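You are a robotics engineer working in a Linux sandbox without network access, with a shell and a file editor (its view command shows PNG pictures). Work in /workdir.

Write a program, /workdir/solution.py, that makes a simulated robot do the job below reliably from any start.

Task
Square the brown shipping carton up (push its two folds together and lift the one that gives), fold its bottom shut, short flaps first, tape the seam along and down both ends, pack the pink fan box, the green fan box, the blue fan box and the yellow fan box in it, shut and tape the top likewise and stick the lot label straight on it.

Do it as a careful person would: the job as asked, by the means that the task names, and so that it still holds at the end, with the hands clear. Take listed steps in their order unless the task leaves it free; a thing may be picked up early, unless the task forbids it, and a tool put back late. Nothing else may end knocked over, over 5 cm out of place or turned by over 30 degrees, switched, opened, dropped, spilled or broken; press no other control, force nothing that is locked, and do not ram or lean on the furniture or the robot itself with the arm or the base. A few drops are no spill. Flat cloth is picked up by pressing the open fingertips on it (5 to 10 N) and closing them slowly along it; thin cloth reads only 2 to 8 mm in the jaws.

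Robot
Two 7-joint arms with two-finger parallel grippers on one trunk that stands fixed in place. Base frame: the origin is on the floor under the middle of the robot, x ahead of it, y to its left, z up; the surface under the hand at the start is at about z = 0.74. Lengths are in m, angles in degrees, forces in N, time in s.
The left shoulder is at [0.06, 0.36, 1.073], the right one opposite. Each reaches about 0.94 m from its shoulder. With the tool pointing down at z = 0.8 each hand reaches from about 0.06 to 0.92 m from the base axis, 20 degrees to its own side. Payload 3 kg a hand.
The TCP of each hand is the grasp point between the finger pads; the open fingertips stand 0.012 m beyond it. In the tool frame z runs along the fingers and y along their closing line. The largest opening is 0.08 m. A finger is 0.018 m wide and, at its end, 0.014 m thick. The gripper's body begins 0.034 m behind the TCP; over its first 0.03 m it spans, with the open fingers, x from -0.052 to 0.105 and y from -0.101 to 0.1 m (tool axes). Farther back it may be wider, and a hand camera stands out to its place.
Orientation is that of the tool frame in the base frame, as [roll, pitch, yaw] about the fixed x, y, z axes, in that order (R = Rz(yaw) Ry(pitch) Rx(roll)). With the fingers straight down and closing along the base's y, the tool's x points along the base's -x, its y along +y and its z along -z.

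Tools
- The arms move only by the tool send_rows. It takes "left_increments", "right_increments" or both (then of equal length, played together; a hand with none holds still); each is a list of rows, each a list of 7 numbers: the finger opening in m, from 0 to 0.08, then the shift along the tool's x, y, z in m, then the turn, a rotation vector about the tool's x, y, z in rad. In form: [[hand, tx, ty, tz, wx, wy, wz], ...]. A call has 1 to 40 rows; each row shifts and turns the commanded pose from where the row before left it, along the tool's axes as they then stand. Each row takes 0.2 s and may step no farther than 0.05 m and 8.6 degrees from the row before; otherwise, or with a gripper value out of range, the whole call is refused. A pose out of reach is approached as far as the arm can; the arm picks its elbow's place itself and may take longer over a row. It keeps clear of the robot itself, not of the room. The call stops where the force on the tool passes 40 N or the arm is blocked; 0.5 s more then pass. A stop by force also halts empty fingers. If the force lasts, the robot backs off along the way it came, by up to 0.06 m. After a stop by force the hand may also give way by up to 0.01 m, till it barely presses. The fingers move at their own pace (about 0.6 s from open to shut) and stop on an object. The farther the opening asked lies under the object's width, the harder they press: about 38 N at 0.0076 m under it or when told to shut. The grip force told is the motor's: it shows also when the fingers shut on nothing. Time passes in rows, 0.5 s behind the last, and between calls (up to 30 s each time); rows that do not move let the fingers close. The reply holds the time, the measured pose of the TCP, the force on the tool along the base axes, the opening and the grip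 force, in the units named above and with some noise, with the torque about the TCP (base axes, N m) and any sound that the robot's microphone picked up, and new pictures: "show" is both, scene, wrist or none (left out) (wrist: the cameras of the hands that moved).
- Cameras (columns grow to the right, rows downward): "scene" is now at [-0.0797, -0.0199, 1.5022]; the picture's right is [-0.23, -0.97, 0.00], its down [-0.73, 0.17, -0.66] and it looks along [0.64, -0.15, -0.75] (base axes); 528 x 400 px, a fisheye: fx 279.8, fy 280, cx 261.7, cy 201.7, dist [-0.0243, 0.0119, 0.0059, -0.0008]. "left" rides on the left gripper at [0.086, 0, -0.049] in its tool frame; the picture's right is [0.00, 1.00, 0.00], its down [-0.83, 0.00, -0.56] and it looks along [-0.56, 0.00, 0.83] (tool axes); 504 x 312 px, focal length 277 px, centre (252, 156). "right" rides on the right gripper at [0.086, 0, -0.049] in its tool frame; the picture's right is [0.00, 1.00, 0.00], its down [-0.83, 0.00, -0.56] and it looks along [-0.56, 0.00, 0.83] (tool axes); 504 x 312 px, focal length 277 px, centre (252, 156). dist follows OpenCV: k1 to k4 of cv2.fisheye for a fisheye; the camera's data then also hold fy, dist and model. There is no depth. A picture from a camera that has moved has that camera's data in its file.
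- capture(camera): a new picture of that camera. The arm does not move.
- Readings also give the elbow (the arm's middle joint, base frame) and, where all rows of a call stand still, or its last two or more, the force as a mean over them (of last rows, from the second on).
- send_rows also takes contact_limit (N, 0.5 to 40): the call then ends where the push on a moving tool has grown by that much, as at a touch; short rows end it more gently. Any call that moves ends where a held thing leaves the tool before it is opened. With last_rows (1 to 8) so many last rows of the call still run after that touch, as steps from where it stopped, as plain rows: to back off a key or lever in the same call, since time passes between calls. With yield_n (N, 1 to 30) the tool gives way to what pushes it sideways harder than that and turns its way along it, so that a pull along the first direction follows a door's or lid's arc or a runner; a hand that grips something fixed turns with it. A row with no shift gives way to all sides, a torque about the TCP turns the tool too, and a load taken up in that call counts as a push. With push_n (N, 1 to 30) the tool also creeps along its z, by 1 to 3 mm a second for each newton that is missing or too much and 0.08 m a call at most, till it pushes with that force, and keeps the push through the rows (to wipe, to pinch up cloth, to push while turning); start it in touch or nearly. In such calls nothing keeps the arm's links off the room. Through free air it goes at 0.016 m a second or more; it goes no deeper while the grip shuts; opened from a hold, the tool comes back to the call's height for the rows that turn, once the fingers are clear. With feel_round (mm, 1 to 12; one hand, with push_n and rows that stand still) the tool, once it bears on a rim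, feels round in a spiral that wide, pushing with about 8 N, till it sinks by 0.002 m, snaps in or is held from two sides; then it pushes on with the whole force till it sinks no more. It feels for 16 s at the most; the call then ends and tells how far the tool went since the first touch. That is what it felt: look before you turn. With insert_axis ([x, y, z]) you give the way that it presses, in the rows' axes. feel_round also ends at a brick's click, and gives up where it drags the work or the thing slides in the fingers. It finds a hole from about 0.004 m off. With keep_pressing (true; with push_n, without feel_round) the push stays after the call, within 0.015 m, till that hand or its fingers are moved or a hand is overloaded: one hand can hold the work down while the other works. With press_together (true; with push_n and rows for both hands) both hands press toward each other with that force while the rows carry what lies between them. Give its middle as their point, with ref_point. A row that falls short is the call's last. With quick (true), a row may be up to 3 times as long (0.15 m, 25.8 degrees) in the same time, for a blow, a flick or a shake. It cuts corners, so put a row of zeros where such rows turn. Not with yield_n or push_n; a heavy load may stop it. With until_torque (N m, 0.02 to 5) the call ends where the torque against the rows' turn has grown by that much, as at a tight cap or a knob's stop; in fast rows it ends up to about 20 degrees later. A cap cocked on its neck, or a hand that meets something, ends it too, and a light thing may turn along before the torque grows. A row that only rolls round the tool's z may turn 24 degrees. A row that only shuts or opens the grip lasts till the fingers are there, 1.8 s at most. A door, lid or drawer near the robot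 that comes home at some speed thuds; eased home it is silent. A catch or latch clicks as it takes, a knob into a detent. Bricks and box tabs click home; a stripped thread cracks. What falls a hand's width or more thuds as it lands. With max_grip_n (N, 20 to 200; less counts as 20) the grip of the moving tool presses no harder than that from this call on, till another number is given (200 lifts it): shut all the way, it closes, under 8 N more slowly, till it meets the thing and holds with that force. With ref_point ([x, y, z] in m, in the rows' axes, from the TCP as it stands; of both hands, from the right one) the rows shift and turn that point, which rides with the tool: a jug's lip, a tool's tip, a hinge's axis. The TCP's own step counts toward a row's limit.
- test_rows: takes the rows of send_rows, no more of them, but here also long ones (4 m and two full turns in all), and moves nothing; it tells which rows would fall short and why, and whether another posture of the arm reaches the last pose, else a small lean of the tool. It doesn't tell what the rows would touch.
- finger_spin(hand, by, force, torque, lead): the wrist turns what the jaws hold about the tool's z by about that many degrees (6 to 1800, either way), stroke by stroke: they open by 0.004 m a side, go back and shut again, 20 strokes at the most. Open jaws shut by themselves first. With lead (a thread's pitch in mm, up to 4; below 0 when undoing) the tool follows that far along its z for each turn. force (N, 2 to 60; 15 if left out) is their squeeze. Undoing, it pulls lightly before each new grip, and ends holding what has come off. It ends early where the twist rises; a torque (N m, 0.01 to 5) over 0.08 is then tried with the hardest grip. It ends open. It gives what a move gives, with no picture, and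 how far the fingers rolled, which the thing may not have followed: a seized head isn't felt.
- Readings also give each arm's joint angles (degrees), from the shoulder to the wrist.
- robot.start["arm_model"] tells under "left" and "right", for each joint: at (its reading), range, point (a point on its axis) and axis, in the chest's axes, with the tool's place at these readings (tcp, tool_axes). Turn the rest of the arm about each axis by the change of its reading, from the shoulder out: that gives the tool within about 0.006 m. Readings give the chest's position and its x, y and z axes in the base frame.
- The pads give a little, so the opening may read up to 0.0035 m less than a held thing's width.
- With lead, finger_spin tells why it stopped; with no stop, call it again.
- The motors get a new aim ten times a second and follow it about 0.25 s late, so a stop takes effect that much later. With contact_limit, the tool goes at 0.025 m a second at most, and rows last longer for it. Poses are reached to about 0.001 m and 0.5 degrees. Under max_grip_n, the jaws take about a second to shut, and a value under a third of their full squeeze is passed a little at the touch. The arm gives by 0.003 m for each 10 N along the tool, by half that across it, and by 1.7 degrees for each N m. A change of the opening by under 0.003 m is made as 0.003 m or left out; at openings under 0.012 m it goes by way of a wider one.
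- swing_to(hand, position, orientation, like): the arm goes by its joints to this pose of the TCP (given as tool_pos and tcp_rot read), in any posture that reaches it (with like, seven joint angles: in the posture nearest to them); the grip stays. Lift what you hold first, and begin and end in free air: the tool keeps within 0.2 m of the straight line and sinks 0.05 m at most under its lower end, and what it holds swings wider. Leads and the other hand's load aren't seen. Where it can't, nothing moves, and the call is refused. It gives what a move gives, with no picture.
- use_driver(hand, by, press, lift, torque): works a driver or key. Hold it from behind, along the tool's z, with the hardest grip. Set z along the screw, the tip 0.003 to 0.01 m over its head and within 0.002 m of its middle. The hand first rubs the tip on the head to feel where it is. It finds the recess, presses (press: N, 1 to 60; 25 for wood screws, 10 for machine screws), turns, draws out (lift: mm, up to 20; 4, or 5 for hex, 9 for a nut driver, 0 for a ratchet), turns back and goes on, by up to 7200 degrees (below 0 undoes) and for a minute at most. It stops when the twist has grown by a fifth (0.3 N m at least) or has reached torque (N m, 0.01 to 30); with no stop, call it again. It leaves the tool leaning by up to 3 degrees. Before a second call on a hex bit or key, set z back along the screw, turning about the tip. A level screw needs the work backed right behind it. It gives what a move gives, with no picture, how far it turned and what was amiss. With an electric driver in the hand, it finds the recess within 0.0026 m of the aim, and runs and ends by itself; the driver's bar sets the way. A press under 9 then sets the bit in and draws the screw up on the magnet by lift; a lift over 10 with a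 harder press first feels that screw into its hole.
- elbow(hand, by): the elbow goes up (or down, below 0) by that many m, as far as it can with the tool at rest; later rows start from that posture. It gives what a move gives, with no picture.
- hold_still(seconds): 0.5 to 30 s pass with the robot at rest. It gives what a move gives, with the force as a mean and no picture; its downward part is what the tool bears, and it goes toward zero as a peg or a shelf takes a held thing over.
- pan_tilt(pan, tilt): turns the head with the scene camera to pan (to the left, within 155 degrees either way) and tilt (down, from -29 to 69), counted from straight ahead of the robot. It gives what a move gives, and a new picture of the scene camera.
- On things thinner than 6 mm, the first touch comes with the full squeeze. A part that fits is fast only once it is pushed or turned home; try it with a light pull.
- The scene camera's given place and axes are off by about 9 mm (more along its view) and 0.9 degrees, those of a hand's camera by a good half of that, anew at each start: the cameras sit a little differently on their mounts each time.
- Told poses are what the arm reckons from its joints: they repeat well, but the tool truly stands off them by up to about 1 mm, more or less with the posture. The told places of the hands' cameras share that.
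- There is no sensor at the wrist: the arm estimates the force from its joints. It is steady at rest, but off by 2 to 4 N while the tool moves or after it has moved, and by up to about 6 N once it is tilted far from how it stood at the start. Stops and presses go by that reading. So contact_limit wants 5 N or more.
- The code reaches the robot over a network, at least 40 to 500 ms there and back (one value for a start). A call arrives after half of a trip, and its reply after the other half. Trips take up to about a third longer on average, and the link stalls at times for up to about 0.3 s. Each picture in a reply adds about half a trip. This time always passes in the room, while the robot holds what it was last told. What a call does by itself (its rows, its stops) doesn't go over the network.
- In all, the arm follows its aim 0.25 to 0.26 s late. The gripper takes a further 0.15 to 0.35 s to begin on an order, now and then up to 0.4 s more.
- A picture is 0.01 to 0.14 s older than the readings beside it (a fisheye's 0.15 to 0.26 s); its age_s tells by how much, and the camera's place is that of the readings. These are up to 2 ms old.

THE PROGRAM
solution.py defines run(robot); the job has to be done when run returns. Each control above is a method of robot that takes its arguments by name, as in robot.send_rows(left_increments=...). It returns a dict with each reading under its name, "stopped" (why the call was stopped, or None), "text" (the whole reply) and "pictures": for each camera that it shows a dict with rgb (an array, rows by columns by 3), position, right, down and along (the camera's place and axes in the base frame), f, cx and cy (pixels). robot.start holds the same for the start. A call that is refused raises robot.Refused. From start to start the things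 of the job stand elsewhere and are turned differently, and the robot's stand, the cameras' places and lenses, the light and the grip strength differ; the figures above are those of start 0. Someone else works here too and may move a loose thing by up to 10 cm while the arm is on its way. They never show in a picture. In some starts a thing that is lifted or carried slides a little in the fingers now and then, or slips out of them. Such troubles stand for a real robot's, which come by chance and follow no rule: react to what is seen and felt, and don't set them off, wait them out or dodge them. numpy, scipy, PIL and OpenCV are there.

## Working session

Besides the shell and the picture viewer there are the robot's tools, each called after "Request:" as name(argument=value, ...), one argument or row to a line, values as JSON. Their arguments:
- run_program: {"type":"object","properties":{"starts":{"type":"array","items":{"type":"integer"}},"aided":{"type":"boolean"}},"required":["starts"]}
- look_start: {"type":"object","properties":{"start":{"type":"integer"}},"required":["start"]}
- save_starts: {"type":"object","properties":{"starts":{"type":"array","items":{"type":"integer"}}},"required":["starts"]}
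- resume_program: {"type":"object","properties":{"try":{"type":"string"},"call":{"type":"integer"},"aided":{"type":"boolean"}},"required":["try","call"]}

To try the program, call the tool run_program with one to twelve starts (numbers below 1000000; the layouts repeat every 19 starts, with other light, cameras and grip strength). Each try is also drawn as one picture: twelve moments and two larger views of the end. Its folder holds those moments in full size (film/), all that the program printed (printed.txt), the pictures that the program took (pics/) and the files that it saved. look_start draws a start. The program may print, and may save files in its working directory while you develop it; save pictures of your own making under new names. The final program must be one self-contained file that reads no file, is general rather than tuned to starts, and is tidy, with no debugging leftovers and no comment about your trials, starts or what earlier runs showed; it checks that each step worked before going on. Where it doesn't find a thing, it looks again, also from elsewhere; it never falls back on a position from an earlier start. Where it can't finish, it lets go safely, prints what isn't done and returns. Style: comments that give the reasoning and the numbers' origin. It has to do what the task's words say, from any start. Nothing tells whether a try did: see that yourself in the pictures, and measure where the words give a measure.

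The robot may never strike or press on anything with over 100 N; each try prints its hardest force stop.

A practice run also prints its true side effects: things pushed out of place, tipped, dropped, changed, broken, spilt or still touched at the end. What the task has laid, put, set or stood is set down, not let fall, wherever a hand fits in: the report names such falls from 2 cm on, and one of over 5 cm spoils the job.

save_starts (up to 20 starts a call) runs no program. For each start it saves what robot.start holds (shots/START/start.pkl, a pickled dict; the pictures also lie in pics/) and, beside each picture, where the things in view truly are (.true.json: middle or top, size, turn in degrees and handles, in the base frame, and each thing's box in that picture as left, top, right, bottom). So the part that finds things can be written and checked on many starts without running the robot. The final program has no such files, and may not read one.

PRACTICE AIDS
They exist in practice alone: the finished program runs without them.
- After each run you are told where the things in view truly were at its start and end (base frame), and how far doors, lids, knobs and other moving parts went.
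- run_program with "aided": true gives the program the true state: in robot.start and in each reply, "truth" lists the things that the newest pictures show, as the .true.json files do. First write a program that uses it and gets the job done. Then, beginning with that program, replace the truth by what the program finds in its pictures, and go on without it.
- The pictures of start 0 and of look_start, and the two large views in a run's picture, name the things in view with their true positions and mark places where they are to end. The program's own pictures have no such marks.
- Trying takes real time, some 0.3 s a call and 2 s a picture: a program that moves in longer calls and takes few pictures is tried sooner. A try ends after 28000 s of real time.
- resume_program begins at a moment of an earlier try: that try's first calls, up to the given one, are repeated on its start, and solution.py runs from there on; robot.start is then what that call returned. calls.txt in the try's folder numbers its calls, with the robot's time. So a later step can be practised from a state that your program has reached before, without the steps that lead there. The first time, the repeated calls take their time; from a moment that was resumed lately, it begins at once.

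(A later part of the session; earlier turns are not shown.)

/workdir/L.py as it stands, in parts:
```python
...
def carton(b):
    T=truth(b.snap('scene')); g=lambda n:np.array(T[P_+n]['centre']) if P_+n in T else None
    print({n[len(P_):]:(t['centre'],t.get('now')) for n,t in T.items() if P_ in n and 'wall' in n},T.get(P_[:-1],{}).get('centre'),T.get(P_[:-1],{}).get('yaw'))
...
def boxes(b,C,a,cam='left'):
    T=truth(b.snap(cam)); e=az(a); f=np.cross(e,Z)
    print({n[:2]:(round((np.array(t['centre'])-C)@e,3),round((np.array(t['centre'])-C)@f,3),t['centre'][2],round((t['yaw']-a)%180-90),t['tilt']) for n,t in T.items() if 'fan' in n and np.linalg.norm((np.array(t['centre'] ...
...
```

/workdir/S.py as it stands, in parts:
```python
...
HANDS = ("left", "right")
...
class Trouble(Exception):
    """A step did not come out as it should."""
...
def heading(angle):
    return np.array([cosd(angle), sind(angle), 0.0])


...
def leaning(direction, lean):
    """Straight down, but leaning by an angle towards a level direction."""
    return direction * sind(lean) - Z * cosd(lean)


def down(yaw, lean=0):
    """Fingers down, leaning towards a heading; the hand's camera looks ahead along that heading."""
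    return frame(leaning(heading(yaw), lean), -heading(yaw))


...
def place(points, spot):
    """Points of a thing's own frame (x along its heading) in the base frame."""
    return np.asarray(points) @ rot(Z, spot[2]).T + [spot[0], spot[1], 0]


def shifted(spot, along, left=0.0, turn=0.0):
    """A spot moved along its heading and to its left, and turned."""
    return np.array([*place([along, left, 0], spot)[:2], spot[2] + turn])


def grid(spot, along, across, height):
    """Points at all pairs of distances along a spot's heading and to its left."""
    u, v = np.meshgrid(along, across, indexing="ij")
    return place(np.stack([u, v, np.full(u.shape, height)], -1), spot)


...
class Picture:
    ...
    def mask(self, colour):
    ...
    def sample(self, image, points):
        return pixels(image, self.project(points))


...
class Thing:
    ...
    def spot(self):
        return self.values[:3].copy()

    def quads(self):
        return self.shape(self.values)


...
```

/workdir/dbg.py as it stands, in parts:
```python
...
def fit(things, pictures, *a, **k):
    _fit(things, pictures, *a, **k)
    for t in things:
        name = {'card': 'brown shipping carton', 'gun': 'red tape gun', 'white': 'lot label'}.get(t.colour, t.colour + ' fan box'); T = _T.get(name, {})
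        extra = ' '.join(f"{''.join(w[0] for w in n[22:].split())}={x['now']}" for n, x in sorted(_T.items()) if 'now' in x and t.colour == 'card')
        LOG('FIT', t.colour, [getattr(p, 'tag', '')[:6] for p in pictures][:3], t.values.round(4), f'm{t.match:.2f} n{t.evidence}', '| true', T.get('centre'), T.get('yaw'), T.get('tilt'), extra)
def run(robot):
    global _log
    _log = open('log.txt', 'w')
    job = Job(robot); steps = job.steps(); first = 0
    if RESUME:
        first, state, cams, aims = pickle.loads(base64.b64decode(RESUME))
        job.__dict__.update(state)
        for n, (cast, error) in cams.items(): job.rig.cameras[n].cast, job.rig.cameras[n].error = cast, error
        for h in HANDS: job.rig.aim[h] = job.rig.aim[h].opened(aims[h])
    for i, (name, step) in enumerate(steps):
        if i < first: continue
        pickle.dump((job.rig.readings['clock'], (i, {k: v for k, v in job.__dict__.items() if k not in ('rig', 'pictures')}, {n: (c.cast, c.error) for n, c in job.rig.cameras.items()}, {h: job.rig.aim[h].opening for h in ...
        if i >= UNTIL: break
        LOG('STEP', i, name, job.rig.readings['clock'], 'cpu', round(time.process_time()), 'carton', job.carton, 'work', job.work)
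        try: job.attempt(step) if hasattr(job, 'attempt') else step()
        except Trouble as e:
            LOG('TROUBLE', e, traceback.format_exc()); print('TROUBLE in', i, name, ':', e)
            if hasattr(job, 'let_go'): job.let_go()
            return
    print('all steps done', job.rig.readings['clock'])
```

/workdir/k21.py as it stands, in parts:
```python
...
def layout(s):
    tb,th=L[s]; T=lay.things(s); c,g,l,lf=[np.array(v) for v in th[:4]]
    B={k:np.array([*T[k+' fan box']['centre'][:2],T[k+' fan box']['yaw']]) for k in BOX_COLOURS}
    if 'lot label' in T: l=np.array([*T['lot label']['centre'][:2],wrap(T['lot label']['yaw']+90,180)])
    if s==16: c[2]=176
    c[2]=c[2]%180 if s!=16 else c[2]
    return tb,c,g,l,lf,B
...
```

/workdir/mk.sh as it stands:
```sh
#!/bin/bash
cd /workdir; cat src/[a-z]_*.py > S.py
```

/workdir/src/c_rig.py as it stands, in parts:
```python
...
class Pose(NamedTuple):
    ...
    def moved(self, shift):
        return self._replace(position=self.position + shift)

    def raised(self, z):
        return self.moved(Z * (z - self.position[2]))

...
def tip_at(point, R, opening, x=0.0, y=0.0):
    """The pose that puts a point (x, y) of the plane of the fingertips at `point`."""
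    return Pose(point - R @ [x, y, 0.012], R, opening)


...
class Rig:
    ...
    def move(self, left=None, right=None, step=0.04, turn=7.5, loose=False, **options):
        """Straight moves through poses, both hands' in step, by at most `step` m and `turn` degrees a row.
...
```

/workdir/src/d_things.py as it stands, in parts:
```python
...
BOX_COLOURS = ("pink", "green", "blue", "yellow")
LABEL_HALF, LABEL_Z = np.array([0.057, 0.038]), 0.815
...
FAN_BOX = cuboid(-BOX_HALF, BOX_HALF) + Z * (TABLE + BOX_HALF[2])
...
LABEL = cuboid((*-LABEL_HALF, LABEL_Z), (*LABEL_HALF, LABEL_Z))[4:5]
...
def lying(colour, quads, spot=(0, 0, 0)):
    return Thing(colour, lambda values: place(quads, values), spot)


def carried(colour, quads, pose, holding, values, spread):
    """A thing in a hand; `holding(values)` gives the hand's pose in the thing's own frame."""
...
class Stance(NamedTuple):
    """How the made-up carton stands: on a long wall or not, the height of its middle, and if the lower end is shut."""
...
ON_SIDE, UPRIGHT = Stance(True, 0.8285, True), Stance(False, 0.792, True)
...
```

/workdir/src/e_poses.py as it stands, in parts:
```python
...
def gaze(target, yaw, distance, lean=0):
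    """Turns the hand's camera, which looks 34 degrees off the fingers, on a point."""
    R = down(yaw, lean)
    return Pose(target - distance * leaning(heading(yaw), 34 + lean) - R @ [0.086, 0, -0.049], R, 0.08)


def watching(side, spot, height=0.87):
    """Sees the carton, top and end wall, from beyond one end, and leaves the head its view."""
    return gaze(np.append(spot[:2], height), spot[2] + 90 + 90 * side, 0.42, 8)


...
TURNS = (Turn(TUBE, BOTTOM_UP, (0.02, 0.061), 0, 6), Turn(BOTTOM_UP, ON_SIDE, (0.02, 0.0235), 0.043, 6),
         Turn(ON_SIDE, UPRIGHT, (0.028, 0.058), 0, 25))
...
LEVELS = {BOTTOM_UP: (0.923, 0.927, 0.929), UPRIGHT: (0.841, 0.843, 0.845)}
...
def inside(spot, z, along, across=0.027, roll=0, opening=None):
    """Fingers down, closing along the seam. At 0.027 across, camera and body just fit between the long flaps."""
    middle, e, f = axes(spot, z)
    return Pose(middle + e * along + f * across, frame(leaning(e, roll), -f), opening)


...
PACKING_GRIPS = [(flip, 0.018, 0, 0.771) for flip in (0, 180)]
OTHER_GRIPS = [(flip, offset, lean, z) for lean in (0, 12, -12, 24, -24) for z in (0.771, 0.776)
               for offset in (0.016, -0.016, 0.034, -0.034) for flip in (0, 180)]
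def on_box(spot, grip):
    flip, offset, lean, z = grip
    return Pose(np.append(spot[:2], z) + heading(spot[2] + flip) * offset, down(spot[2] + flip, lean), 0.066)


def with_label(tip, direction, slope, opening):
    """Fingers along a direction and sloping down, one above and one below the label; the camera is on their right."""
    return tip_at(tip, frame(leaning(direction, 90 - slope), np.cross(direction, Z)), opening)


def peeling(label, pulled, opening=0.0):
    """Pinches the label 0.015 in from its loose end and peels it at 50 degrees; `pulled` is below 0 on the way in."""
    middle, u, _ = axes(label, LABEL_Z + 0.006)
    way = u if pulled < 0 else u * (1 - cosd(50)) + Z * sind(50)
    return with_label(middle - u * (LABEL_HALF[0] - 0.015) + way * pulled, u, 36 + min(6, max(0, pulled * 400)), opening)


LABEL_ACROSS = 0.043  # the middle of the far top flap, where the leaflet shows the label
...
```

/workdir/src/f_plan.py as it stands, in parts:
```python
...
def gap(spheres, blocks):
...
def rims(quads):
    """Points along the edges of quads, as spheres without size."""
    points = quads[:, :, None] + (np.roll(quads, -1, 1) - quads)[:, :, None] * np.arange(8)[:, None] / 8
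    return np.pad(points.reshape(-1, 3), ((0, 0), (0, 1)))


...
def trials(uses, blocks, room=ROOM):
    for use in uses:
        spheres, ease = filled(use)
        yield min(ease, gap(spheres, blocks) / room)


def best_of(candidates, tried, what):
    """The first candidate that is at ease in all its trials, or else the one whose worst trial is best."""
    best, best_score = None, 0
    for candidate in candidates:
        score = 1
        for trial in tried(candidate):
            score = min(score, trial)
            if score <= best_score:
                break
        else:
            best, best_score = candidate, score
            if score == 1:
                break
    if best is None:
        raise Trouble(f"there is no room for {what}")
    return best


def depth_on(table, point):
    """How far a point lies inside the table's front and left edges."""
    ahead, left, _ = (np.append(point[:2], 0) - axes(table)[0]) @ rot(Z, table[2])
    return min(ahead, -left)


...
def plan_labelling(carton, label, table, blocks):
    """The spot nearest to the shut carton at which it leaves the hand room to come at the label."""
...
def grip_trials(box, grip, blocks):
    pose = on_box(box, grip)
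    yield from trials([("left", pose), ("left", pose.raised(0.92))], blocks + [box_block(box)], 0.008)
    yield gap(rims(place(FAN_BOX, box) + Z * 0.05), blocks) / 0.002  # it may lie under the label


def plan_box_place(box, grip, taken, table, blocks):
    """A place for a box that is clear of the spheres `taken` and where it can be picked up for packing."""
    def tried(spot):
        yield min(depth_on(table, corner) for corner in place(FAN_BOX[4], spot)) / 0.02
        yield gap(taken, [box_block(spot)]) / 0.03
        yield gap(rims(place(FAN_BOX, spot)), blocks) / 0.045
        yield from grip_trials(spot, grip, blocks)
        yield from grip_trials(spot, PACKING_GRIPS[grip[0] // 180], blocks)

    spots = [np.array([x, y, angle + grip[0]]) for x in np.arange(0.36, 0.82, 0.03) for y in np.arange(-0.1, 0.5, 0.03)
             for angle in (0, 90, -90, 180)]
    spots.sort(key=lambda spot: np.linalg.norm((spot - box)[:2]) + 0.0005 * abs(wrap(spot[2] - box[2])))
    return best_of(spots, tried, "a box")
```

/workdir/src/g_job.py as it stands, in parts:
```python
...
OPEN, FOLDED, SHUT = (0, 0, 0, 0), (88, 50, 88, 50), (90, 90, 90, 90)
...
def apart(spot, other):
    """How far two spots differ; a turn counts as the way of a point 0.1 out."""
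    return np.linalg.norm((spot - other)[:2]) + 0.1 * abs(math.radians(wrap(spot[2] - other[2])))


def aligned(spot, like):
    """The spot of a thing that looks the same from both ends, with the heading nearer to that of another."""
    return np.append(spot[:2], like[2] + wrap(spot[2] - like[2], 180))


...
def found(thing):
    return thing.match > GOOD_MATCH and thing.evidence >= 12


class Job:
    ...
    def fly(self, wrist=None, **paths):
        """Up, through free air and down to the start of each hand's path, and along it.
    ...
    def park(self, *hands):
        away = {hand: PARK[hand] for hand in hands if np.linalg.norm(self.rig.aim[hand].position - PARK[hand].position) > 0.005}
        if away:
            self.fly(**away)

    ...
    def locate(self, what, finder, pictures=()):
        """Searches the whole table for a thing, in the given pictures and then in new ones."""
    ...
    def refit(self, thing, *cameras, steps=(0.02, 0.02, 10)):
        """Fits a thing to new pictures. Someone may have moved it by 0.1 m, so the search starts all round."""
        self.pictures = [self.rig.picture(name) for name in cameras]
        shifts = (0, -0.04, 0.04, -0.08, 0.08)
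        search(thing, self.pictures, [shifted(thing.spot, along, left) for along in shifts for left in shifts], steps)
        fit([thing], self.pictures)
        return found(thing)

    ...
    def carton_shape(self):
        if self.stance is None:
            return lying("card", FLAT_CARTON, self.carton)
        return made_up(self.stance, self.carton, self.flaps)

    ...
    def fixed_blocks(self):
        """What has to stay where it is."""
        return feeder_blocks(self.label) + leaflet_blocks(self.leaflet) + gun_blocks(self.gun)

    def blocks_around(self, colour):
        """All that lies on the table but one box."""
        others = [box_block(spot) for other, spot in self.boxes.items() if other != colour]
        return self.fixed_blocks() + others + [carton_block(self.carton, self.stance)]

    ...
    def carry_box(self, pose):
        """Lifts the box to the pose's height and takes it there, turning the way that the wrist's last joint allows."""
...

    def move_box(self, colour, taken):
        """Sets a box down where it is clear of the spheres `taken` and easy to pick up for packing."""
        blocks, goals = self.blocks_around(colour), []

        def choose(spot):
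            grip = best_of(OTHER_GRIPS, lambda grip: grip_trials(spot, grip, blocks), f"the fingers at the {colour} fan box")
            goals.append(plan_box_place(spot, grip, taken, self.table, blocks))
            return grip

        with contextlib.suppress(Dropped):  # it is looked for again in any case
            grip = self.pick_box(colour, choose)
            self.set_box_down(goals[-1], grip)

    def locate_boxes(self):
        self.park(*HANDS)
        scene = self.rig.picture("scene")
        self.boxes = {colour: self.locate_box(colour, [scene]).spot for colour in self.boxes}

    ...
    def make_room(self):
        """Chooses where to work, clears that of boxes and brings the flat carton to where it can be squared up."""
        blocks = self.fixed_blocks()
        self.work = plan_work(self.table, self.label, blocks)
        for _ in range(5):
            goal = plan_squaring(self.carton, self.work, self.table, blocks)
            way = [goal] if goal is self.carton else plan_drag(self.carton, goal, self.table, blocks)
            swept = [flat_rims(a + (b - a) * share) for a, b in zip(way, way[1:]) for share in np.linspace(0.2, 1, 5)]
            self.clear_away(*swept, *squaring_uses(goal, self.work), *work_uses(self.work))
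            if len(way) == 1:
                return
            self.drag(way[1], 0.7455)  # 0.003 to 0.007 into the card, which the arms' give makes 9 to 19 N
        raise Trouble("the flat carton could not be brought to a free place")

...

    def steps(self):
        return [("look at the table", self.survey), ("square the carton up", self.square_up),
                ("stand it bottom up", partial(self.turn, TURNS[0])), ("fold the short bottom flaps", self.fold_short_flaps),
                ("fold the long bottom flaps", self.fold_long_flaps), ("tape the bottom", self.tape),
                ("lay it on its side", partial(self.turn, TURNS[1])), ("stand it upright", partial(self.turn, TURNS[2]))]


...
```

Request:
run_program(
  starts=[9,3],
  aided=true,
)

```text
start 9: the program crashed; ended at 203 s after 98 calls; force stops 0; side effects: none; picture: runs/063_start9/film.png
truly, at the start (base frame, m): brown shipping carton middle [0.595, -0.135, 0.742], turned -90.0 degrees; pink fan box middle [0.56, 0.065, 0.759], turned 0.0 degrees; brown shipping carton inside top [0.55, -0.135, 0.828], turned -90.0 degrees; green fan box middle [0.56, 0.143, 0.759], turned 2.0 degrees; blue fan box middle [0.563, 0.295, 0.759], turned -121.0 degrees; yellow fan box middle [0.692, 0.221, 0.759], turned 57.0 degrees; lot label middle [0.745, 0.08, 0.815], turned -90.0 degrees; brown shipping carton left wall middle [0.595, -0.1, 0.749], turned to 2.0 degrees (shut 90.0, open 0.0); brown shipping carton back wall middle [0.595, -0.305, 0.752], turned to 178.0 degrees (shut 90.0, open 0.0); brown shipping carton front bottom flap middle [0.501, -0.135, 0.742], turned to 0.0 degrees (shut 90.0, open 0.0); brown shipping carton left bottom flap middle [0.505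, -0.1, 0.749], turned to 0.0 degrees (shut 90.0, open 0.0); brown shipping carton back bottom flap middle [0.501, -0.305, 0.752], turned to 0.0 degrees (shut 90.0, open 0.0); brown shipping carton front top flap middle [0.689, -0.135, 0.742], turned to 0.0 degrees (shut 90.0, open 0.0); brown shipping carton left top flap middle [0.685, -0.1, 0.749], turned to 0.0 degrees (shut 90.0, open 0.0); brown shipping carton back top flap middle [0.689, -0.305, 0.752], turned to 0.0 degrees (shut 90.0, open 0.0); label feeder middle [0.771, 0.08, 0.777], turned -90.0 degrees
truly, at the end (base frame, m): brown shipping carton middle [0.595, -0.248, 0.742], turned -93.0 degrees; pink fan box middle [0.749, 0.38, 0.759], turned -1.0 degrees; green fan box middle [0.56, 0.143, 0.759], turned 2.0 degrees; blue fan box middle [0.563, 0.295, 0.759], turned -121.0 degrees; yellow fan box middle [0.692, 0.221, 0.759], turned 57.0 degrees; lot label middle [0.745, 0.08, 0.815], turned -90.0 degrees; brown shipping carton back wall middle [0.595, -0.246, 0.915], turned to 89.4 degrees (shut 90.0, open 0.0); brown shipping carton back top flap middle [0.689, -0.252, 0.915], turned to 0.0 degrees (shut 90.0, open 0.0); brown shipping carton back bottom flap middle [0.501, -0.241, 0.915], turned to 0.0 degrees (shut 90.0, open 0.0); brown shipping carton left wall middle [0.602, -0.126, 0.829], turned to 90.6 degrees (shut 90.0, open 0.0); brown shipping carton right wall middle [0.588, -0.369, 0.829], turned to 90.6 degrees (shut 90.0, open 0.0); brown shipping carton left top flap middle [0.692, -0.131, 0.829], turned to 0.0 degrees (shut 90.0, open 0.0); brown shipping carton left bottom flap middle [0.512, -0.12, 0.829], turned to 0.0 degrees (shut 90.0, open 0.0); brown shipping carton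 right top flap middle [0.678, -0.374, 0.829], turned to -0.0 degrees (shut 90.0, open 0.0); brown shipping carton right bottom flap middle [0.498, -0.364, 0.829], turned to -0.0 degrees (shut 90.0, open 0.0); red tape gun middle [0.639, -0.561, 0.769], turned 10.0 degrees
truly, parts that move: brown shipping carton left wall turns from 90 (shut) to 0 (open) degrees: 2 at the start, 2 to 134.4 on the way, 90.6 at the end; brown shipping carton back wall turns from 90 (shut) to 0 (open) degrees: 178 at the start, 45.6 to 178 on the way, 89.4 at the end; brown shipping carton front bottom flap turns from 90 (shut) to 0 (open) degrees: 0 at the start, 0 to 0.2 on the way, 0.2 at the end; brown shipping carton left bottom flap turns from 90 (shut) to 0 (open) degrees: 0 at the start, 0 to 0 on the way, 0 at the end; brown shipping carton back bottom flap turns from 90 (shut) to 0 (open) degrees: 0 at the start, 0 to 0 on the way, 0 at the end; brown shipping carton front top flap turns from 90 (shut) to 0 (open) degrees: 0 at the start, 0 to 0.1 on the way, 0 at the end; brown shipping carton left top flap turns from 90 (shut) to 0 (open) degrees: 0 at the start, 0 to 0 on the way, 0 at the end; brown shipping carton back top flap turns from 90 (shut) to 0 (open) degrees: 0 at the start, 0 to 0 on the way, 0 at the end
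Traceback (most recent call last):
  File "solution.py", line 1747, in run
    pickle.dump((job.rig.readings['clock'], (i, {k: v for k, v in job.__dict__.items() if k not in ('rig', 'pictures')}, {n: (c.cast, c.error) for n, c in job.rig.cameras.items()}, {h: job.rig.aim[h].opening for h in HANDS})), open(f'state{i}.pkl', 'wb'))
    ~~~~~~~~~~~^^^^^^^^^^^^^^^^^^^^^^^^^^^^^^^^^^^^^^^^^^^^^^^^^^^^^^^^^^^^^^^^^^^^^^^^^^^^^^^^^^^^^^^^^^^^^^^^^^^^^^^^^^^^^^^^^^^^^^^^^^^^^^^^^^^^^^^^^^^^^^^^^^^^^^^^^^^^^^^^^^^^^^^^^^^^^^^^^^^^^^^^^^^^^^^^^^^^^^^^^^^^^^^^^^^^^^^^^^^^^^^^^^^^^^^^^^^^^^^^
_pickle.PicklingError: Can't pickle <class '<run_path>.Stance'>: import of module '<run_path>' failed

start 3: the program ran to its end; ended at 63 s after 35 calls; force stops 0; side effects: none; picture: runs/063_start3/film.png
truly, at the start (base frame, m): pink fan box middle [0.436, 0.089, 0.759], turned 3.0 degrees; brown shipping carton inside top [0.468, -0.108, 0.828], turned -93.0 degrees; green fan box middle [0.597, 0.103, 0.759], turned -99.0 degrees; blue fan box middle [0.509, 0.209, 0.759], turned 102.0 degrees; yellow fan box middle [0.648, 0.31, 0.759], turned 150.0 degrees; lot label middle [0.684, 0.078, 0.815], turned -84.0 degrees; brown shipping carton back wall middle [0.504, -0.28, 0.752], turned to 178.0 degrees (shut 90.0, open 0.0); brown shipping carton back top flap middle [0.598, -0.284, 0.752], turned to 0.0 degrees (shut 90.0, open 0.0); brown shipping carton front top flap middle [0.606, -0.115, 0.742], turned to 0.0 degrees (shut 90.0, open 0.0); brown shipping carton left top flap middle [0.604, -0.079, 0.749], turned to 0.0 degrees (shut 90.0, open 0.0); brown shipping carton left wall middle [0.514, -0.075, 0.749], turned to 2.0 degrees (shut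 90.0, open 0.0); brown shipping carton back bottom flap middle [0.41, -0.275, 0.752], turned to 0.0 degrees (shut 90.0, open 0.0); brown shipping carton front bottom flap middle [0.418, -0.106, 0.742], turned to 0.0 degrees (shut 90.0, open 0.0); brown shipping carton left bottom flap middle [0.424, -0.071, 0.749], turned to 0.0 degrees (shut 90.0, open 0.0); label feeder middle [0.71, 0.081, 0.777], turned -84.0 degrees; leaflet middle [0.892, -0.296, 0.873], turned -87.0 degrees
truly, at the end (base frame, m): pink fan box middle [0.436, 0.089, 0.759], turned 3.0 degrees; brown shipping carton inside top [0.468, -0.108, 0.828], turned -93.0 degrees; green fan box middle [0.597, 0.103, 0.759], turned -99.0 degrees; blue fan box middle [0.509, 0.209, 0.759], turned 102.0 degrees; yellow fan box middle [0.648, 0.31, 0.759], turned 150.0 degrees; lot label middle [0.684, 0.078, 0.815], turned -84.0 degrees
truly, parts that move: brown shipping carton back wall turns from 90 (shut) to 0 (open) degrees: 178 at the start, 178 to 178 on the way, 178 at the end; brown shipping carton back top flap turns from 90 (shut) to 0 (open) degrees: 0 at the start, 0 to 0 on the way, 0 at the end; brown shipping carton front top flap turns from 90 (shut) to 0 (open) degrees: 0 at the start, 0 to 0 on the way, 0 at the end; brown shipping carton left top flap turns from 90 (shut) to 0 (open) degrees: 0 at the start, 0 to 0 on the way, 0 at the end; brown shipping carton left wall turns from 90 (shut) to 0 (open) degrees: 2 at the start, 2 to 2 on the way, 2 at the end; brown shipping carton back bottom flap turns from 90 (shut) to 0 (open) degrees: 0 at the start, 0 to 0 on the way, 0 at the end; brown shipping carton front bottom flap turns from 90 (shut) to 0 (open) degrees: 0 at the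 start, 0 to 0 on the way, 0 at the end; brown shipping carton left bottom flap turns from 90 (shut) to 0 (open) degrees: 0 at the start, 0 to 0 on the way, 0 at the end
TROUBLE in 1 square the carton up : there is no room for the fingers at the green fan box
```

```bash
cd /workdir && cat > lg.sh <<'EOF'
#!/bin/bash
# lg.sh run pattern-from [width]
sed -n "/^STEP $2/,\$p" /workdir/runs/$1/log.txt | grep -v 'fly>\|>fly' | sed 's/  */ /g; s/\[ /[/g; s/ \]/]/g; s/send_ //' | cut -c1-${3:-200}
EOF
chmod +x lg.sh; ./lg.sh 063_start9 1 | sed 's/ J\[[^]]*\]//g'
```

```text
STEP 1 square the carton up 56.5 cpu 5 carton [0.596 -0.2198 90.1189] work None
FIT pink ['p007_s'] [0.5592 0.0648 0.608] m1.00 n69 | true [0.56, 0.065, 0.759] 0.0 0 
FIT green ['p007_s'] [0.5594 0.1431 2.911] m0.93 n62 | true [0.56, 0.143, 0.759] 2.0 0 
FIT blue ['p007_s'] [0.5632 0.2935 57.7793] m0.91 n51 | true [0.563, 0.295, 0.759] -121.0 0 
FIT yellow ['p007_s'] [0.6919 0.2206 56.5328] m0.85 n47 | true [0.692, 0.221, 0.759] 57.0 0 
 70.3 move_box>pick_box:1350 L [0.592 0.064 0.9] F[0 -1 0] o0.066 
FIT pink ['p008_l'] [0.5611 0.0636 0.2242] m1.00 n36 | true [0.56, 0.065, 0.759] 0.0 0 
 72.4 move_box>pick_box:1350 L [0.595 0.063 0.815] F[0 -2 2] o0.066 
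FIT pink ['p009_l'] [0.5609 0.0636 0.1303] m1.00 n36 | true [0.56, 0.065, 0.759] 0.0 0 
 75.5 move_box>pick_box:1359 L [0.594 0.062 0.776] F[0 -1 0] o0.066 
 78.8 move_box>pick_box:1360 L [0.594 0.063 0.776] F[1 0 0] o0.044 
 80.9 set_box_down>carry_box:1369 L [0.594 0.063 0.87] F[2 1 -3] o0.044 
 84.5 set_box_down>carry_box:1375 L [0.783 0.379 0.869] F[-1 -2 -3] o0.044 
 85.7 move_box>set_box_down:1382 L [0.784 0.38 0.828] F[0 0 -1] o0.044 
 88.7 move_box>set_box_down:1384 L [0.783 0.379 0.776] F[0 0 3] o0.044 
 91.2 move_box>set_box_down:1385 L [0.783 0.38 0.774] F[0 -1 1] o0.066 
 93.8 set_box_down>rise:1215 L [0.783 0.38 1.099] F[-1 -2 1] o0.066 
FIT pink ['p010_s'] [0.7476 0.38 0.3726] m0.88 n51 | true [0.749, 0.38, 0.759] -1.0 0 
FIT green ['p010_s'] [0.5589 0.1431 2.7896] m0.94 n62 | true [0.56, 0.143, 0.759] 2.0 0 
FIT blue ['p010_s'] [0.5634 0.2933 57.3705] m0.89 n51 | true [0.563, 0.295, 0.759] -121.0 0 
FIT yellow ['p010_s'] [0.692 0.2205 55.9983] m0.82 n46 | true [0.692, 0.221, 0.759] 57.0 0 
FIT card ['p011_s', 'p012_l', 'p013_r'] [0.5953 -0.22 90.2554] m0.97 n174 | true [0.595, -0.135, 0.742] -90.0 0 bbf=0.0 btf=0.0 bw=178.0 fbf=0.0 ftf=0.0 lbf=0.0 ltf=0.0 lw=2.0 rbf=-0.0 rtf=-0.0 rw=2.0
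 112.2 make_room>drag:1424 L [0.612 -0.132 0.766] F[-3 5 10] o0.000 R [0.589 -0.308 0.768] F[-6 -1 18] o0.000 
 113.4 make_room>drag:1425 L [0.621 -0.134 0.766] F[-9 4 9] o0.000 R [0.586 -0.308 0.768] F[5 -4 13] o0.000 
 114.8 make_room>drag:1426 L [0.622 -0.134 0.784] F[0 0 -1] o0.000 R [0.583 -0.307 0.785] F[0 0 -1] o0.000 
 REFUSED swing_to it found no way there; nothing moved
FIT card ['p014_s', 'p015_l', 'p016_r'] [0.5978 -0.2204 86.6934] m0.99 n946 | true [0.602, -0.135, 0.742] -93.0 0 bbf=0.0 btf=0.0 bw=178.0 fbf=0.0 ftf=0.0 lbf=0.0 ltf=0.0 lw=2.0 rbf=-0.0 rtf=-0.0 rw=2
FIT pink ['p017_s'] [0.7473 0.38 0.7937] m0.86 n49 | true [0.749, 0.38, 0.759] -1.0 0 
FIT green ['p017_s'] [0.5592 0.143 2.5922] m0.92 n60 | true [0.56, 0.143, 0.759] 2.0 0 
FIT blue ['p017_s'] [0.563 0.2932 57.8648] m0.91 n50 | true [0.563, 0.295, 0.759] -121.0 0 
FIT yellow ['p017_s'] [0.6919 0.2206 56.2359] m0.82 n46 | true [0.692, 0.221, 0.759] 57.0 0 
 147.0 square_up>raise_fold:1469 L [0.595 0. 0.779] F[1 0 -1] o0.040 R [0.57 -0.442 0.778] F[0 0 -1] o0.040 
FIT card ['p018_s', 'p019_l', 'p020_r'] [0.5985 -0.2222 86.3399] m0.87 n321 | true [0.602, -0.135, 0.742] -93.0 0 bbf=0.0 btf=0.0 bw=178.0 fbf=0.0 ftf=0.0 lbf=0.0 ltf=0.0 lw=2.0 rbf=-0.0 rtf=-0.0 rw=2
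 151.1 square_up>raise_fold:1471 L [0.595 0. 0.754] F[-1 -1 0] o0.040 R [0.57 -0.441 0.754] F[0 0 1] o0.040 
 153.7 square_up>raise_fold:1473 L [0.596 -0.007 0.753] F[-3 20 4] o0.040 R [0.57 -0.433 0.754] F[-2 -20 1] o0.040 
 162.6 square_up>raise_fold:1474 L [0.589 -0.09 0.754] F[1 2 -2] o0.040 R [0.571 -0.432 0.898] F[0 -4 2] o0.040 
 165.0 square_up>raise_fold:1474 L [0.588 -0.122 0.755] F[-1 3 -1] o0.040 R [0.571 -0.431 0.913] F[1 -5 3] o0.040 
 166.2 square_up>raise_fold:1476 R [0.571 -0.432 0.909] F[0 -7 11] o0.040 
 170.4 square_up>raise_fold:1478 L [0.597 0.026 1.007] F[-1 -1 -2] o0.040 
 179.0 square_up>lean_over:1483 R [0.579 -0.265 0.87] F[1 -3 1] o0.040 
 185.8 hold_ square_up>lean_over:1484 L [0.597 0.026 1.007] F[-1 -1 -1] o0.040 R [0.579 -0.265 0.87] F[1 -3 1] o0.040 
 193.8 square_up>lean_over:1485 R [0.57 -0.427 0.95] F[1 -1 0] o0.040 
FIT card ['p021_s', 'p022_l', 'p023_r'] [0.5946 -0.2461 86.8109 -0.8107 2.7348 2.0291 1.8475 1.9814] m0.84 n578 | true [0.595, -0.248, 0.742] -93.0 0 bbf=0.0 btf=0.0 bw=89.4 fbf=0.0 ftf=0.0 lbf=0.0 lt
```

```bash
cd /workdir && python - <<'EOF'
s=open('src/f_plan.py').read()
s=s.replace('''def best_of(candidates, tried, what):
    """The first candidate that is at ease in all its trials, or else the one whose worst trial is best."""
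    best, best_score = None, 0
''','''class NoRoom(Trouble):
    """No candidate passes its trials."""


def best_of(candidates, tried, what, least=0.0):
    """The first candidate that is at ease in all its trials, or else the one whose worst trial is best."""
    best, best_score = None, least
''').replace('''        raise Trouble(f"there is no room for {what}")''','''        raise NoRoom(f"there is no room for {what}")''')
s=s.replace('''def plan_box_place(box''','''def plan_grip(box, grips, blocks):
    return best_of(grips, lambda grip: grip_trials(box, grip, blocks), "the fingers at a fan box", least=0.45)


def plan_slide(box, table, blocks):
    """For a box that the fingers cannot get round: a fingertip's pose on it, and a shift that brings it into the open."""
    leeway = min(0.004, gap(rims(place(FAN_BOX, box)), blocks) - 0.002)

    def tried(shift):
        for share in (1, 0.25, 0.5, 0.75):
            yield (gap(rims(place(FAN_BOX, box + shift * share)), blocks) - leeway) / 0.002 + 1
        yield min(depth_on(table, corner) for corner in place(FAN_BOX[4], box + shift)) / 0.02
        yield max(min(grip_trials(box + shift, grip, blocks)) for grip in OTHER_GRIPS[:8])

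    shift = best_of([heading(a) * way for way in (0.03, 0.05, 0.07, 0.1) for a in range(0, 360, 20)], tried, "sliding a fan box")
    poses = [tip_at(np.append(box[:2], 0.775), down(yaw, lean), 0.0) for lean in (0, 15) for yaw in range(0, 360, 30)]
    return best_of(poses, lambda pose: trials([("left", pose), ("left", pose.moved(shift))], blocks, 0.008), "a finger on a fan box"), shift


def plan_box_place(box''')
open('src/f_plan.py','w').write(s)

s=open('src/g_job.py').read()
old=s[s.index("    def move_box(self"):s.index("    def locate_boxes")]
new='''    def slide_box(self, colour):
        """Draws a box out of a tight place with a fingertip on its top."""
        pose, shift = plan_slide(self.boxes[colour], self.table, self.blocks_around(colour))
        self.fly(left=[pose.raised(0.9), pose.moved(Z * 0.02)])
        self.rig.move(left=[pose, pose.moved(shift), pose.moved(shift + Z * 0.02)], step=0.005)

    def move_box(self, colour, taken):
        """Works towards a box lying clear of the spheres `taken`, where it is easy to pick up for packing."""
        blocks, goals = self.blocks_around(colour), []

        def choose(spot):
            grip = plan_grip(spot, OTHER_GRIPS, blocks)
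            goals.append(plan_box_place(spot, grip, taken, self.table, blocks))
            return grip

        try:
            grip = self.pick_box(colour, choose)
            self.set_box_down(goals[-1], grip)
        except NoRoom:
            self.slide_box(colour)
        except Dropped:
            print(f"The {colour} fan box slipped out of the fingers.")

'''
s=s.replace(old,new)
s=s.replace("way = [goal] if goal is self.carton else","way = [goal] if apart(goal, self.carton) < 0.008 else")
s=s.replace('''    def steps(self):''','''    # ------------------------------------------------------------ packing

    def packed(self):
        """The colours that the left hand sees inside the carton, from above it."""
        self.fly(left=inside(self.carton, 1.02, 0, opening=0.08))
        picture = self.rig.picture("left")
        floor = grid(self.carton, np.arange(-0.115, 0.116, 0.005), np.arange(-0.08, 0.081, 0.005), 0.785)
        # A box's top covers 230 of these points; print and shadows take up to half of them.
        return [colour for colour in BOX_COLOURS if picture.sample(picture.mask(colour) * picture.clear, floor).sum() > 40]

    def pack(self, colour):
        """The first two boxes go to the ends, the others between them."""
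        side, to_the_end = (1 if len(self.boxes) % 2 else -1), len(self.boxes) > 2
        for _ in range(6):
            self.locate_boxes()
            try:
                grip = self.pick_box(colour, lambda spot: plan_grip(spot, PACKING_GRIPS, self.blocks_around(colour)))
                self.lay_in(colour, grip, side, to_the_end)
            except NoRoom:
                self.move_box(colour, rims(self.carton_shape().quads()))
                continue
            except Dropped:
                print(f"The {colour} fan box slipped out of the fingers.")
            if colour in self.packed():
                del self.boxes[colour]
                return self.measure()
        raise Trouble(f"the {colour} fan box could not be packed")

    def lay_in(self, colour, grip, side, to_the_end):
        rig = self.rig

        def at(z, along, roll=0, opening=0.0, across=0.027):
            return inside(self.carton, z, side * along, across, side * roll, opening)

        self.fly(right=watching(-1, self.carton))
        self.carry_box(at(0.99, 0.014, 13))
        box = carried(colour, FAN_BOX, rig.pose("left"), box_holding, (grip[1], grip[3], 0), (0.01, 0.005, 8))
        fit([box], [rig.picture(name) for name in HANDS])
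        # Box and hand share the 0.17 between the long walls only if it is held 0.009 to 0.045 beyond its middle.
        if found(box) and not (0.011 < box.values[0] < 0.043 and abs(box.values[2]) < 12):
            return self.set_box_down(self.boxes[colour], grip)
        # The hand's body is nearly as long as the carton, so it gets off the middle only by leaning.
        rig.move(left=at(0.84, 0.014, 13), step=0.012)
        with contextlib.suppress(Touched):
            rig.move(left=[at(0.825, 0.027, 13), at(0.783, 0.027, 13)], step=0.005, contact_limit=10)
        rig.grip("left", 0.058)
        rig.move(left=[at(0.815, 0.022, 13, 0.058), at(0.83, 0, 0, 0.058)], step=0.008)
        if to_the_end:  # the fingers go down shut beside the box and push it by opening
            rig.grip("left", 0)
            with contextlib.suppress(Touched):
                rig.move(left=[at(0.82, -0.012), at(0.777, -0.012, across=0.024)], step=0.005, contact_limit=10)
                rig.move(left=[at(0.777, 0.028 * share - 0.012, 0, 0.08 * share, 0.024) for share in (*np.linspace(0.1, 1, 10), 1, 1)], loose=True)
            rig.move(left=at(0.8, 0, 0, 0.07), step=0.01, loose=True)
        rig.move(left=at(1.0, 0, 0, 0.07), step=0.03)

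    # ------------------------------------------------------------ the label

    def peel_label(self):
        rig = self.rig
        for _ in range(3):
            self.fly(left=gaze(np.append(self.label[:2], LABEL_Z), self.label[2], 0.34, 15))
            label = lying("white", LABEL, self.label)
            seen = self.refit(label, "left", "scene")
            self.label = aligned((label if seen else self.locate("the label", find_label)).spot, self.label)
            if seen:
                break
        goal = plan_labelling(self.carton, self.label, self.table, self.fixed_blocks())
        if goal is not self.carton:
            self.drag(goal, LEVELS[UPRIGHT][2] - 0.003)
        self.park("right")
        self.fly(left=[peeling(self.label, -0.035, 0.04).moved(Z * 0.12), peeling(self.label, -0.035, 0.04).moved(Z * 0.03)])
        rig.move(left=[peeling(self.label, pulled, 0.04) for pulled in (-0.035, 0)], step=0.005, contact_limit=10)
        rig.grip("left", 0)
        rig.move(left=[peeling(self.label, pulled) for pulled in (0.02, 0.06, 0.115)], step=0.004)
        rig.move(left=rig.aim["left"].moved(Z * 0.06 - heading(self.label[2]) * 0.03), step=0.01)

    def stick_label(self):
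        """The left hand lays the hanging end on and pays the label out; the right one dabs it down."""
        self.peel_label()
        rig, lay, dab = self.rig, partial(laying, self.carton), partial(dabbing, self.carton)
        self.fly(left=lay(0, 0.181), right=dab(-0.1, 0.1))
        rig.move(left=lay(0, 0.096), step=0.02)
        # The fingertips stay 0.099, the label's free length, from where its end has come down.
        way = (-0.0105, 0.0874), (-0.001, 0.076), (0.007, 0.0655), (0.0145, 0.055), (0.021, 0.045), (0.026, 0.032), (0.031, 0.028)
        rig.move(left=[lay(*key) for key in way], step=0.004)
        rig.move(right=[dab(-0.08, 0.04), dab(-0.052, 0.012)], step=0.02)
        rig.move(right=[dab(-0.052, -0.003), dab(-0.052, 0.005), dab(-0.03, 0.005), dab(-0.03, -0.003)], step=0.003)
        rig.grip("left", 0.014)
        rig.move(left=[lay(0.055, 0.028, 0.014), lay(0.09, 0.03, 0.014)], step=0.003)
        rig.move(left=lay(0.2, 0.15, 0.014))
        for along in (-0.01, 0.01, 0.03, 0.045):
            rig.move(right=[rig.aim["right"].moved(Z * 0.015), dab(along, 0.012), dab(along, -0.003)], step=0.005)
        self.measure()
        label = lying("white", LABEL + Z * (LEVELS[UPRIGHT][2] - LABEL_Z), shifted(self.carton, 0, -LABEL_ACROSS))
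        fit([label], self.pictures)
        if not found(label) or abs(label.spot[2] - self.carton[2]) > 5:
            raise Trouble("the label does not lie straight on the carton")

    def steps(self):''')
s=s.replace('''("stand it upright", partial(self.turn, TURNS[2]))]''','''("stand it upright", partial(self.turn, TURNS[2])),
                *[(f"pack the {colour} fan box", partial(self.pack, colour)) for colour in BOX_COLOURS],
                ("fold the top flaps", self.fold_top), ("tape the top", self.tape), ("stick the label on", self.stick_label),
                ("clear the hands", partial(self.park, *HANDS))]''')
open('src/g_job.py','w').write(s)
s=open('src/e_poses.py').read()
s=s.replace('''def with_label(''','''def box_holding(values):
    """The hand in a box's frame: the TCP beyond its middle, the TCP's height, and how far the box has tilted."""
    return on_box((0, 0, 0), (0, values[0], values[2], values[1]))


def with_label(''')
open('src/e_poses.py','w').write(s)
s=open('dbg.py').read()
s=s.replace("{k: v for k, v in job.__dict__.items() if k not in ('rig', 'pictures')}","{k: tuple(v) if isinstance(v, Stance) else v for k, v in job.__dict__.items() if k not in ('rig', 'pictures')}")
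s=s.replace("        job.__dict__.update(state)\n","        job.__dict__.update(state); job.stance = job.stance and Stance(*job.stance)\n")
open('dbg.py','w').write(s)
EOF
./mk.sh; cat > k30.py <<'EOF'
from k21 import *
class Fake(Job):
    def __init__(s,n):
        s.table,s.carton,s.gun,s.label,s.leaflet,s.boxes=layout(n); s.stance=None; s.flaps=OPEN; s.out=[]
    def locate_boxes(s): pass
    def pick_box(s,c,choose): s.c=c; g=choose(s.boxes[c]); s.g=g; return g
    def set_box_down(s,spot,grip): s.out.append(f'{s.c[0]}{grip[2] or ""}>{spot[0]:.2f},{spot[1]:.2f}'); s.boxes[s.c]=spot
    def slide_box(s,c):
        p,sh=plan_slide(s.boxes[c],s.table,s.blocks_around(c)); s.boxes[c]=s.boxes[c]+sh; s.out.append(f'slide {c[0]} {sh[:2].round(2)}')
    def drag(s,goal,top): s.out.append(f'drag{(goal-s.carton).round(2)}'); s.carton=goal
    def lay_in(s,c,*a): s.out.append('['+c[0]+']')
    def packed(s): return BOX_COLOURS
    def measure(s): pass
for n in (map(int,sys.argv[1:]) if sys.argv[1:] else range(19)):
    j=Fake(n); t=time.time()
    try:
        j.make_room(); j.stance=UPRIGHT; j.carton=j.work
        for c in BOX_COLOURS: j.pack(c)
    except Trouble as e: j.out.append('TROUBLE '+str(e))
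    print(n,*j.out,round(time.time()-t))
EOF
python k30.py
```

```text
0 g>0.48,0.05 p>0.60,0.20 [p] [g] [b] y12>0.81,0.14 [y] 2
1 p>0.42,0.29 g>0.60,0.32 [p] [g] [b] [y] 3
2 g>0.69,0.32 p>0.54,0.11 drag[-0.08  0.02 -1.05] [p] [g] [b] y>0.81,0.23 [y] 4
3 slide g [0.01 0.07] p>0.39,0.17 [p] g>0.42,0.11 [g] [b] [y] 4
4 p>0.42,0.20 drag[-0.01  0.02  0.13] [p] [g] [b] [y] 4
5 p>0.54,0.17 drag[-0.01 -0.01  3.77] [p] [g] [b] [y] 2
6 p>0.81,0.32 drag[ -0.07   0.03 -24.78] [p] [g] [b] slide y [0.01 0.05] y>0.81,0.26 [y] 4
7 g>0.42,0.05 p>0.48,0.26 drag[-0.05  0.05 -1.23] [p] [g] [b] [y] 4
8 g>0.48,0.05 p>0.66,0.20 drag[-0.06  0.06 -9.9 ] [p] [g] [b] slide y [0.01 0.03] y>0.81,0.11 [y] 2
9 g>0.45,0.35 p>0.75,0.38 drag[-0.01  0.02 -5.01] [p] [g] [b] [y] 4
10 g>0.45,0.11 p>0.66,0.26 [p] [g] [b] [y] 5
11 p>0.48,0.38 drag[ -0.06   0.05 -22.57] [p] [g] [b] [y] 4
12 g>0.78,0.23 drag[ 0.01  0.01 -7.12] [p] [g] [b] [y] 2
13 g>0.42,0.35 p>0.42,0.14 drag[-0.07  0.04 -5.01] [p] [g] [b] slide y [0.07 0.  ] [y] 7
14 p>0.78,0.38 drag[-0.03  0.   -1.31] [p] [g] [b] [y] 3
15 g>0.51,0.05 p>0.69,0.08 drag[ -0.02   0.04 -13.2 ] [p] [g] [b] y>0.81,0.17 [y] 3
16 b12>0.57,0.26 g>0.42,0.35 p>0.75,0.29 drag[ -0.1    0.12 -76.  ] [p] [g] [b] [y] 7
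17 p>0.48,0.29 drag[-0.06  0.03  2.34] [p] [g] [b] y-24>0.81,0.17 [y] 2
18 p>0.72,0.20 drag[ -0.03   0.03 -28.96] [p] [g] [b] [y] 2
```

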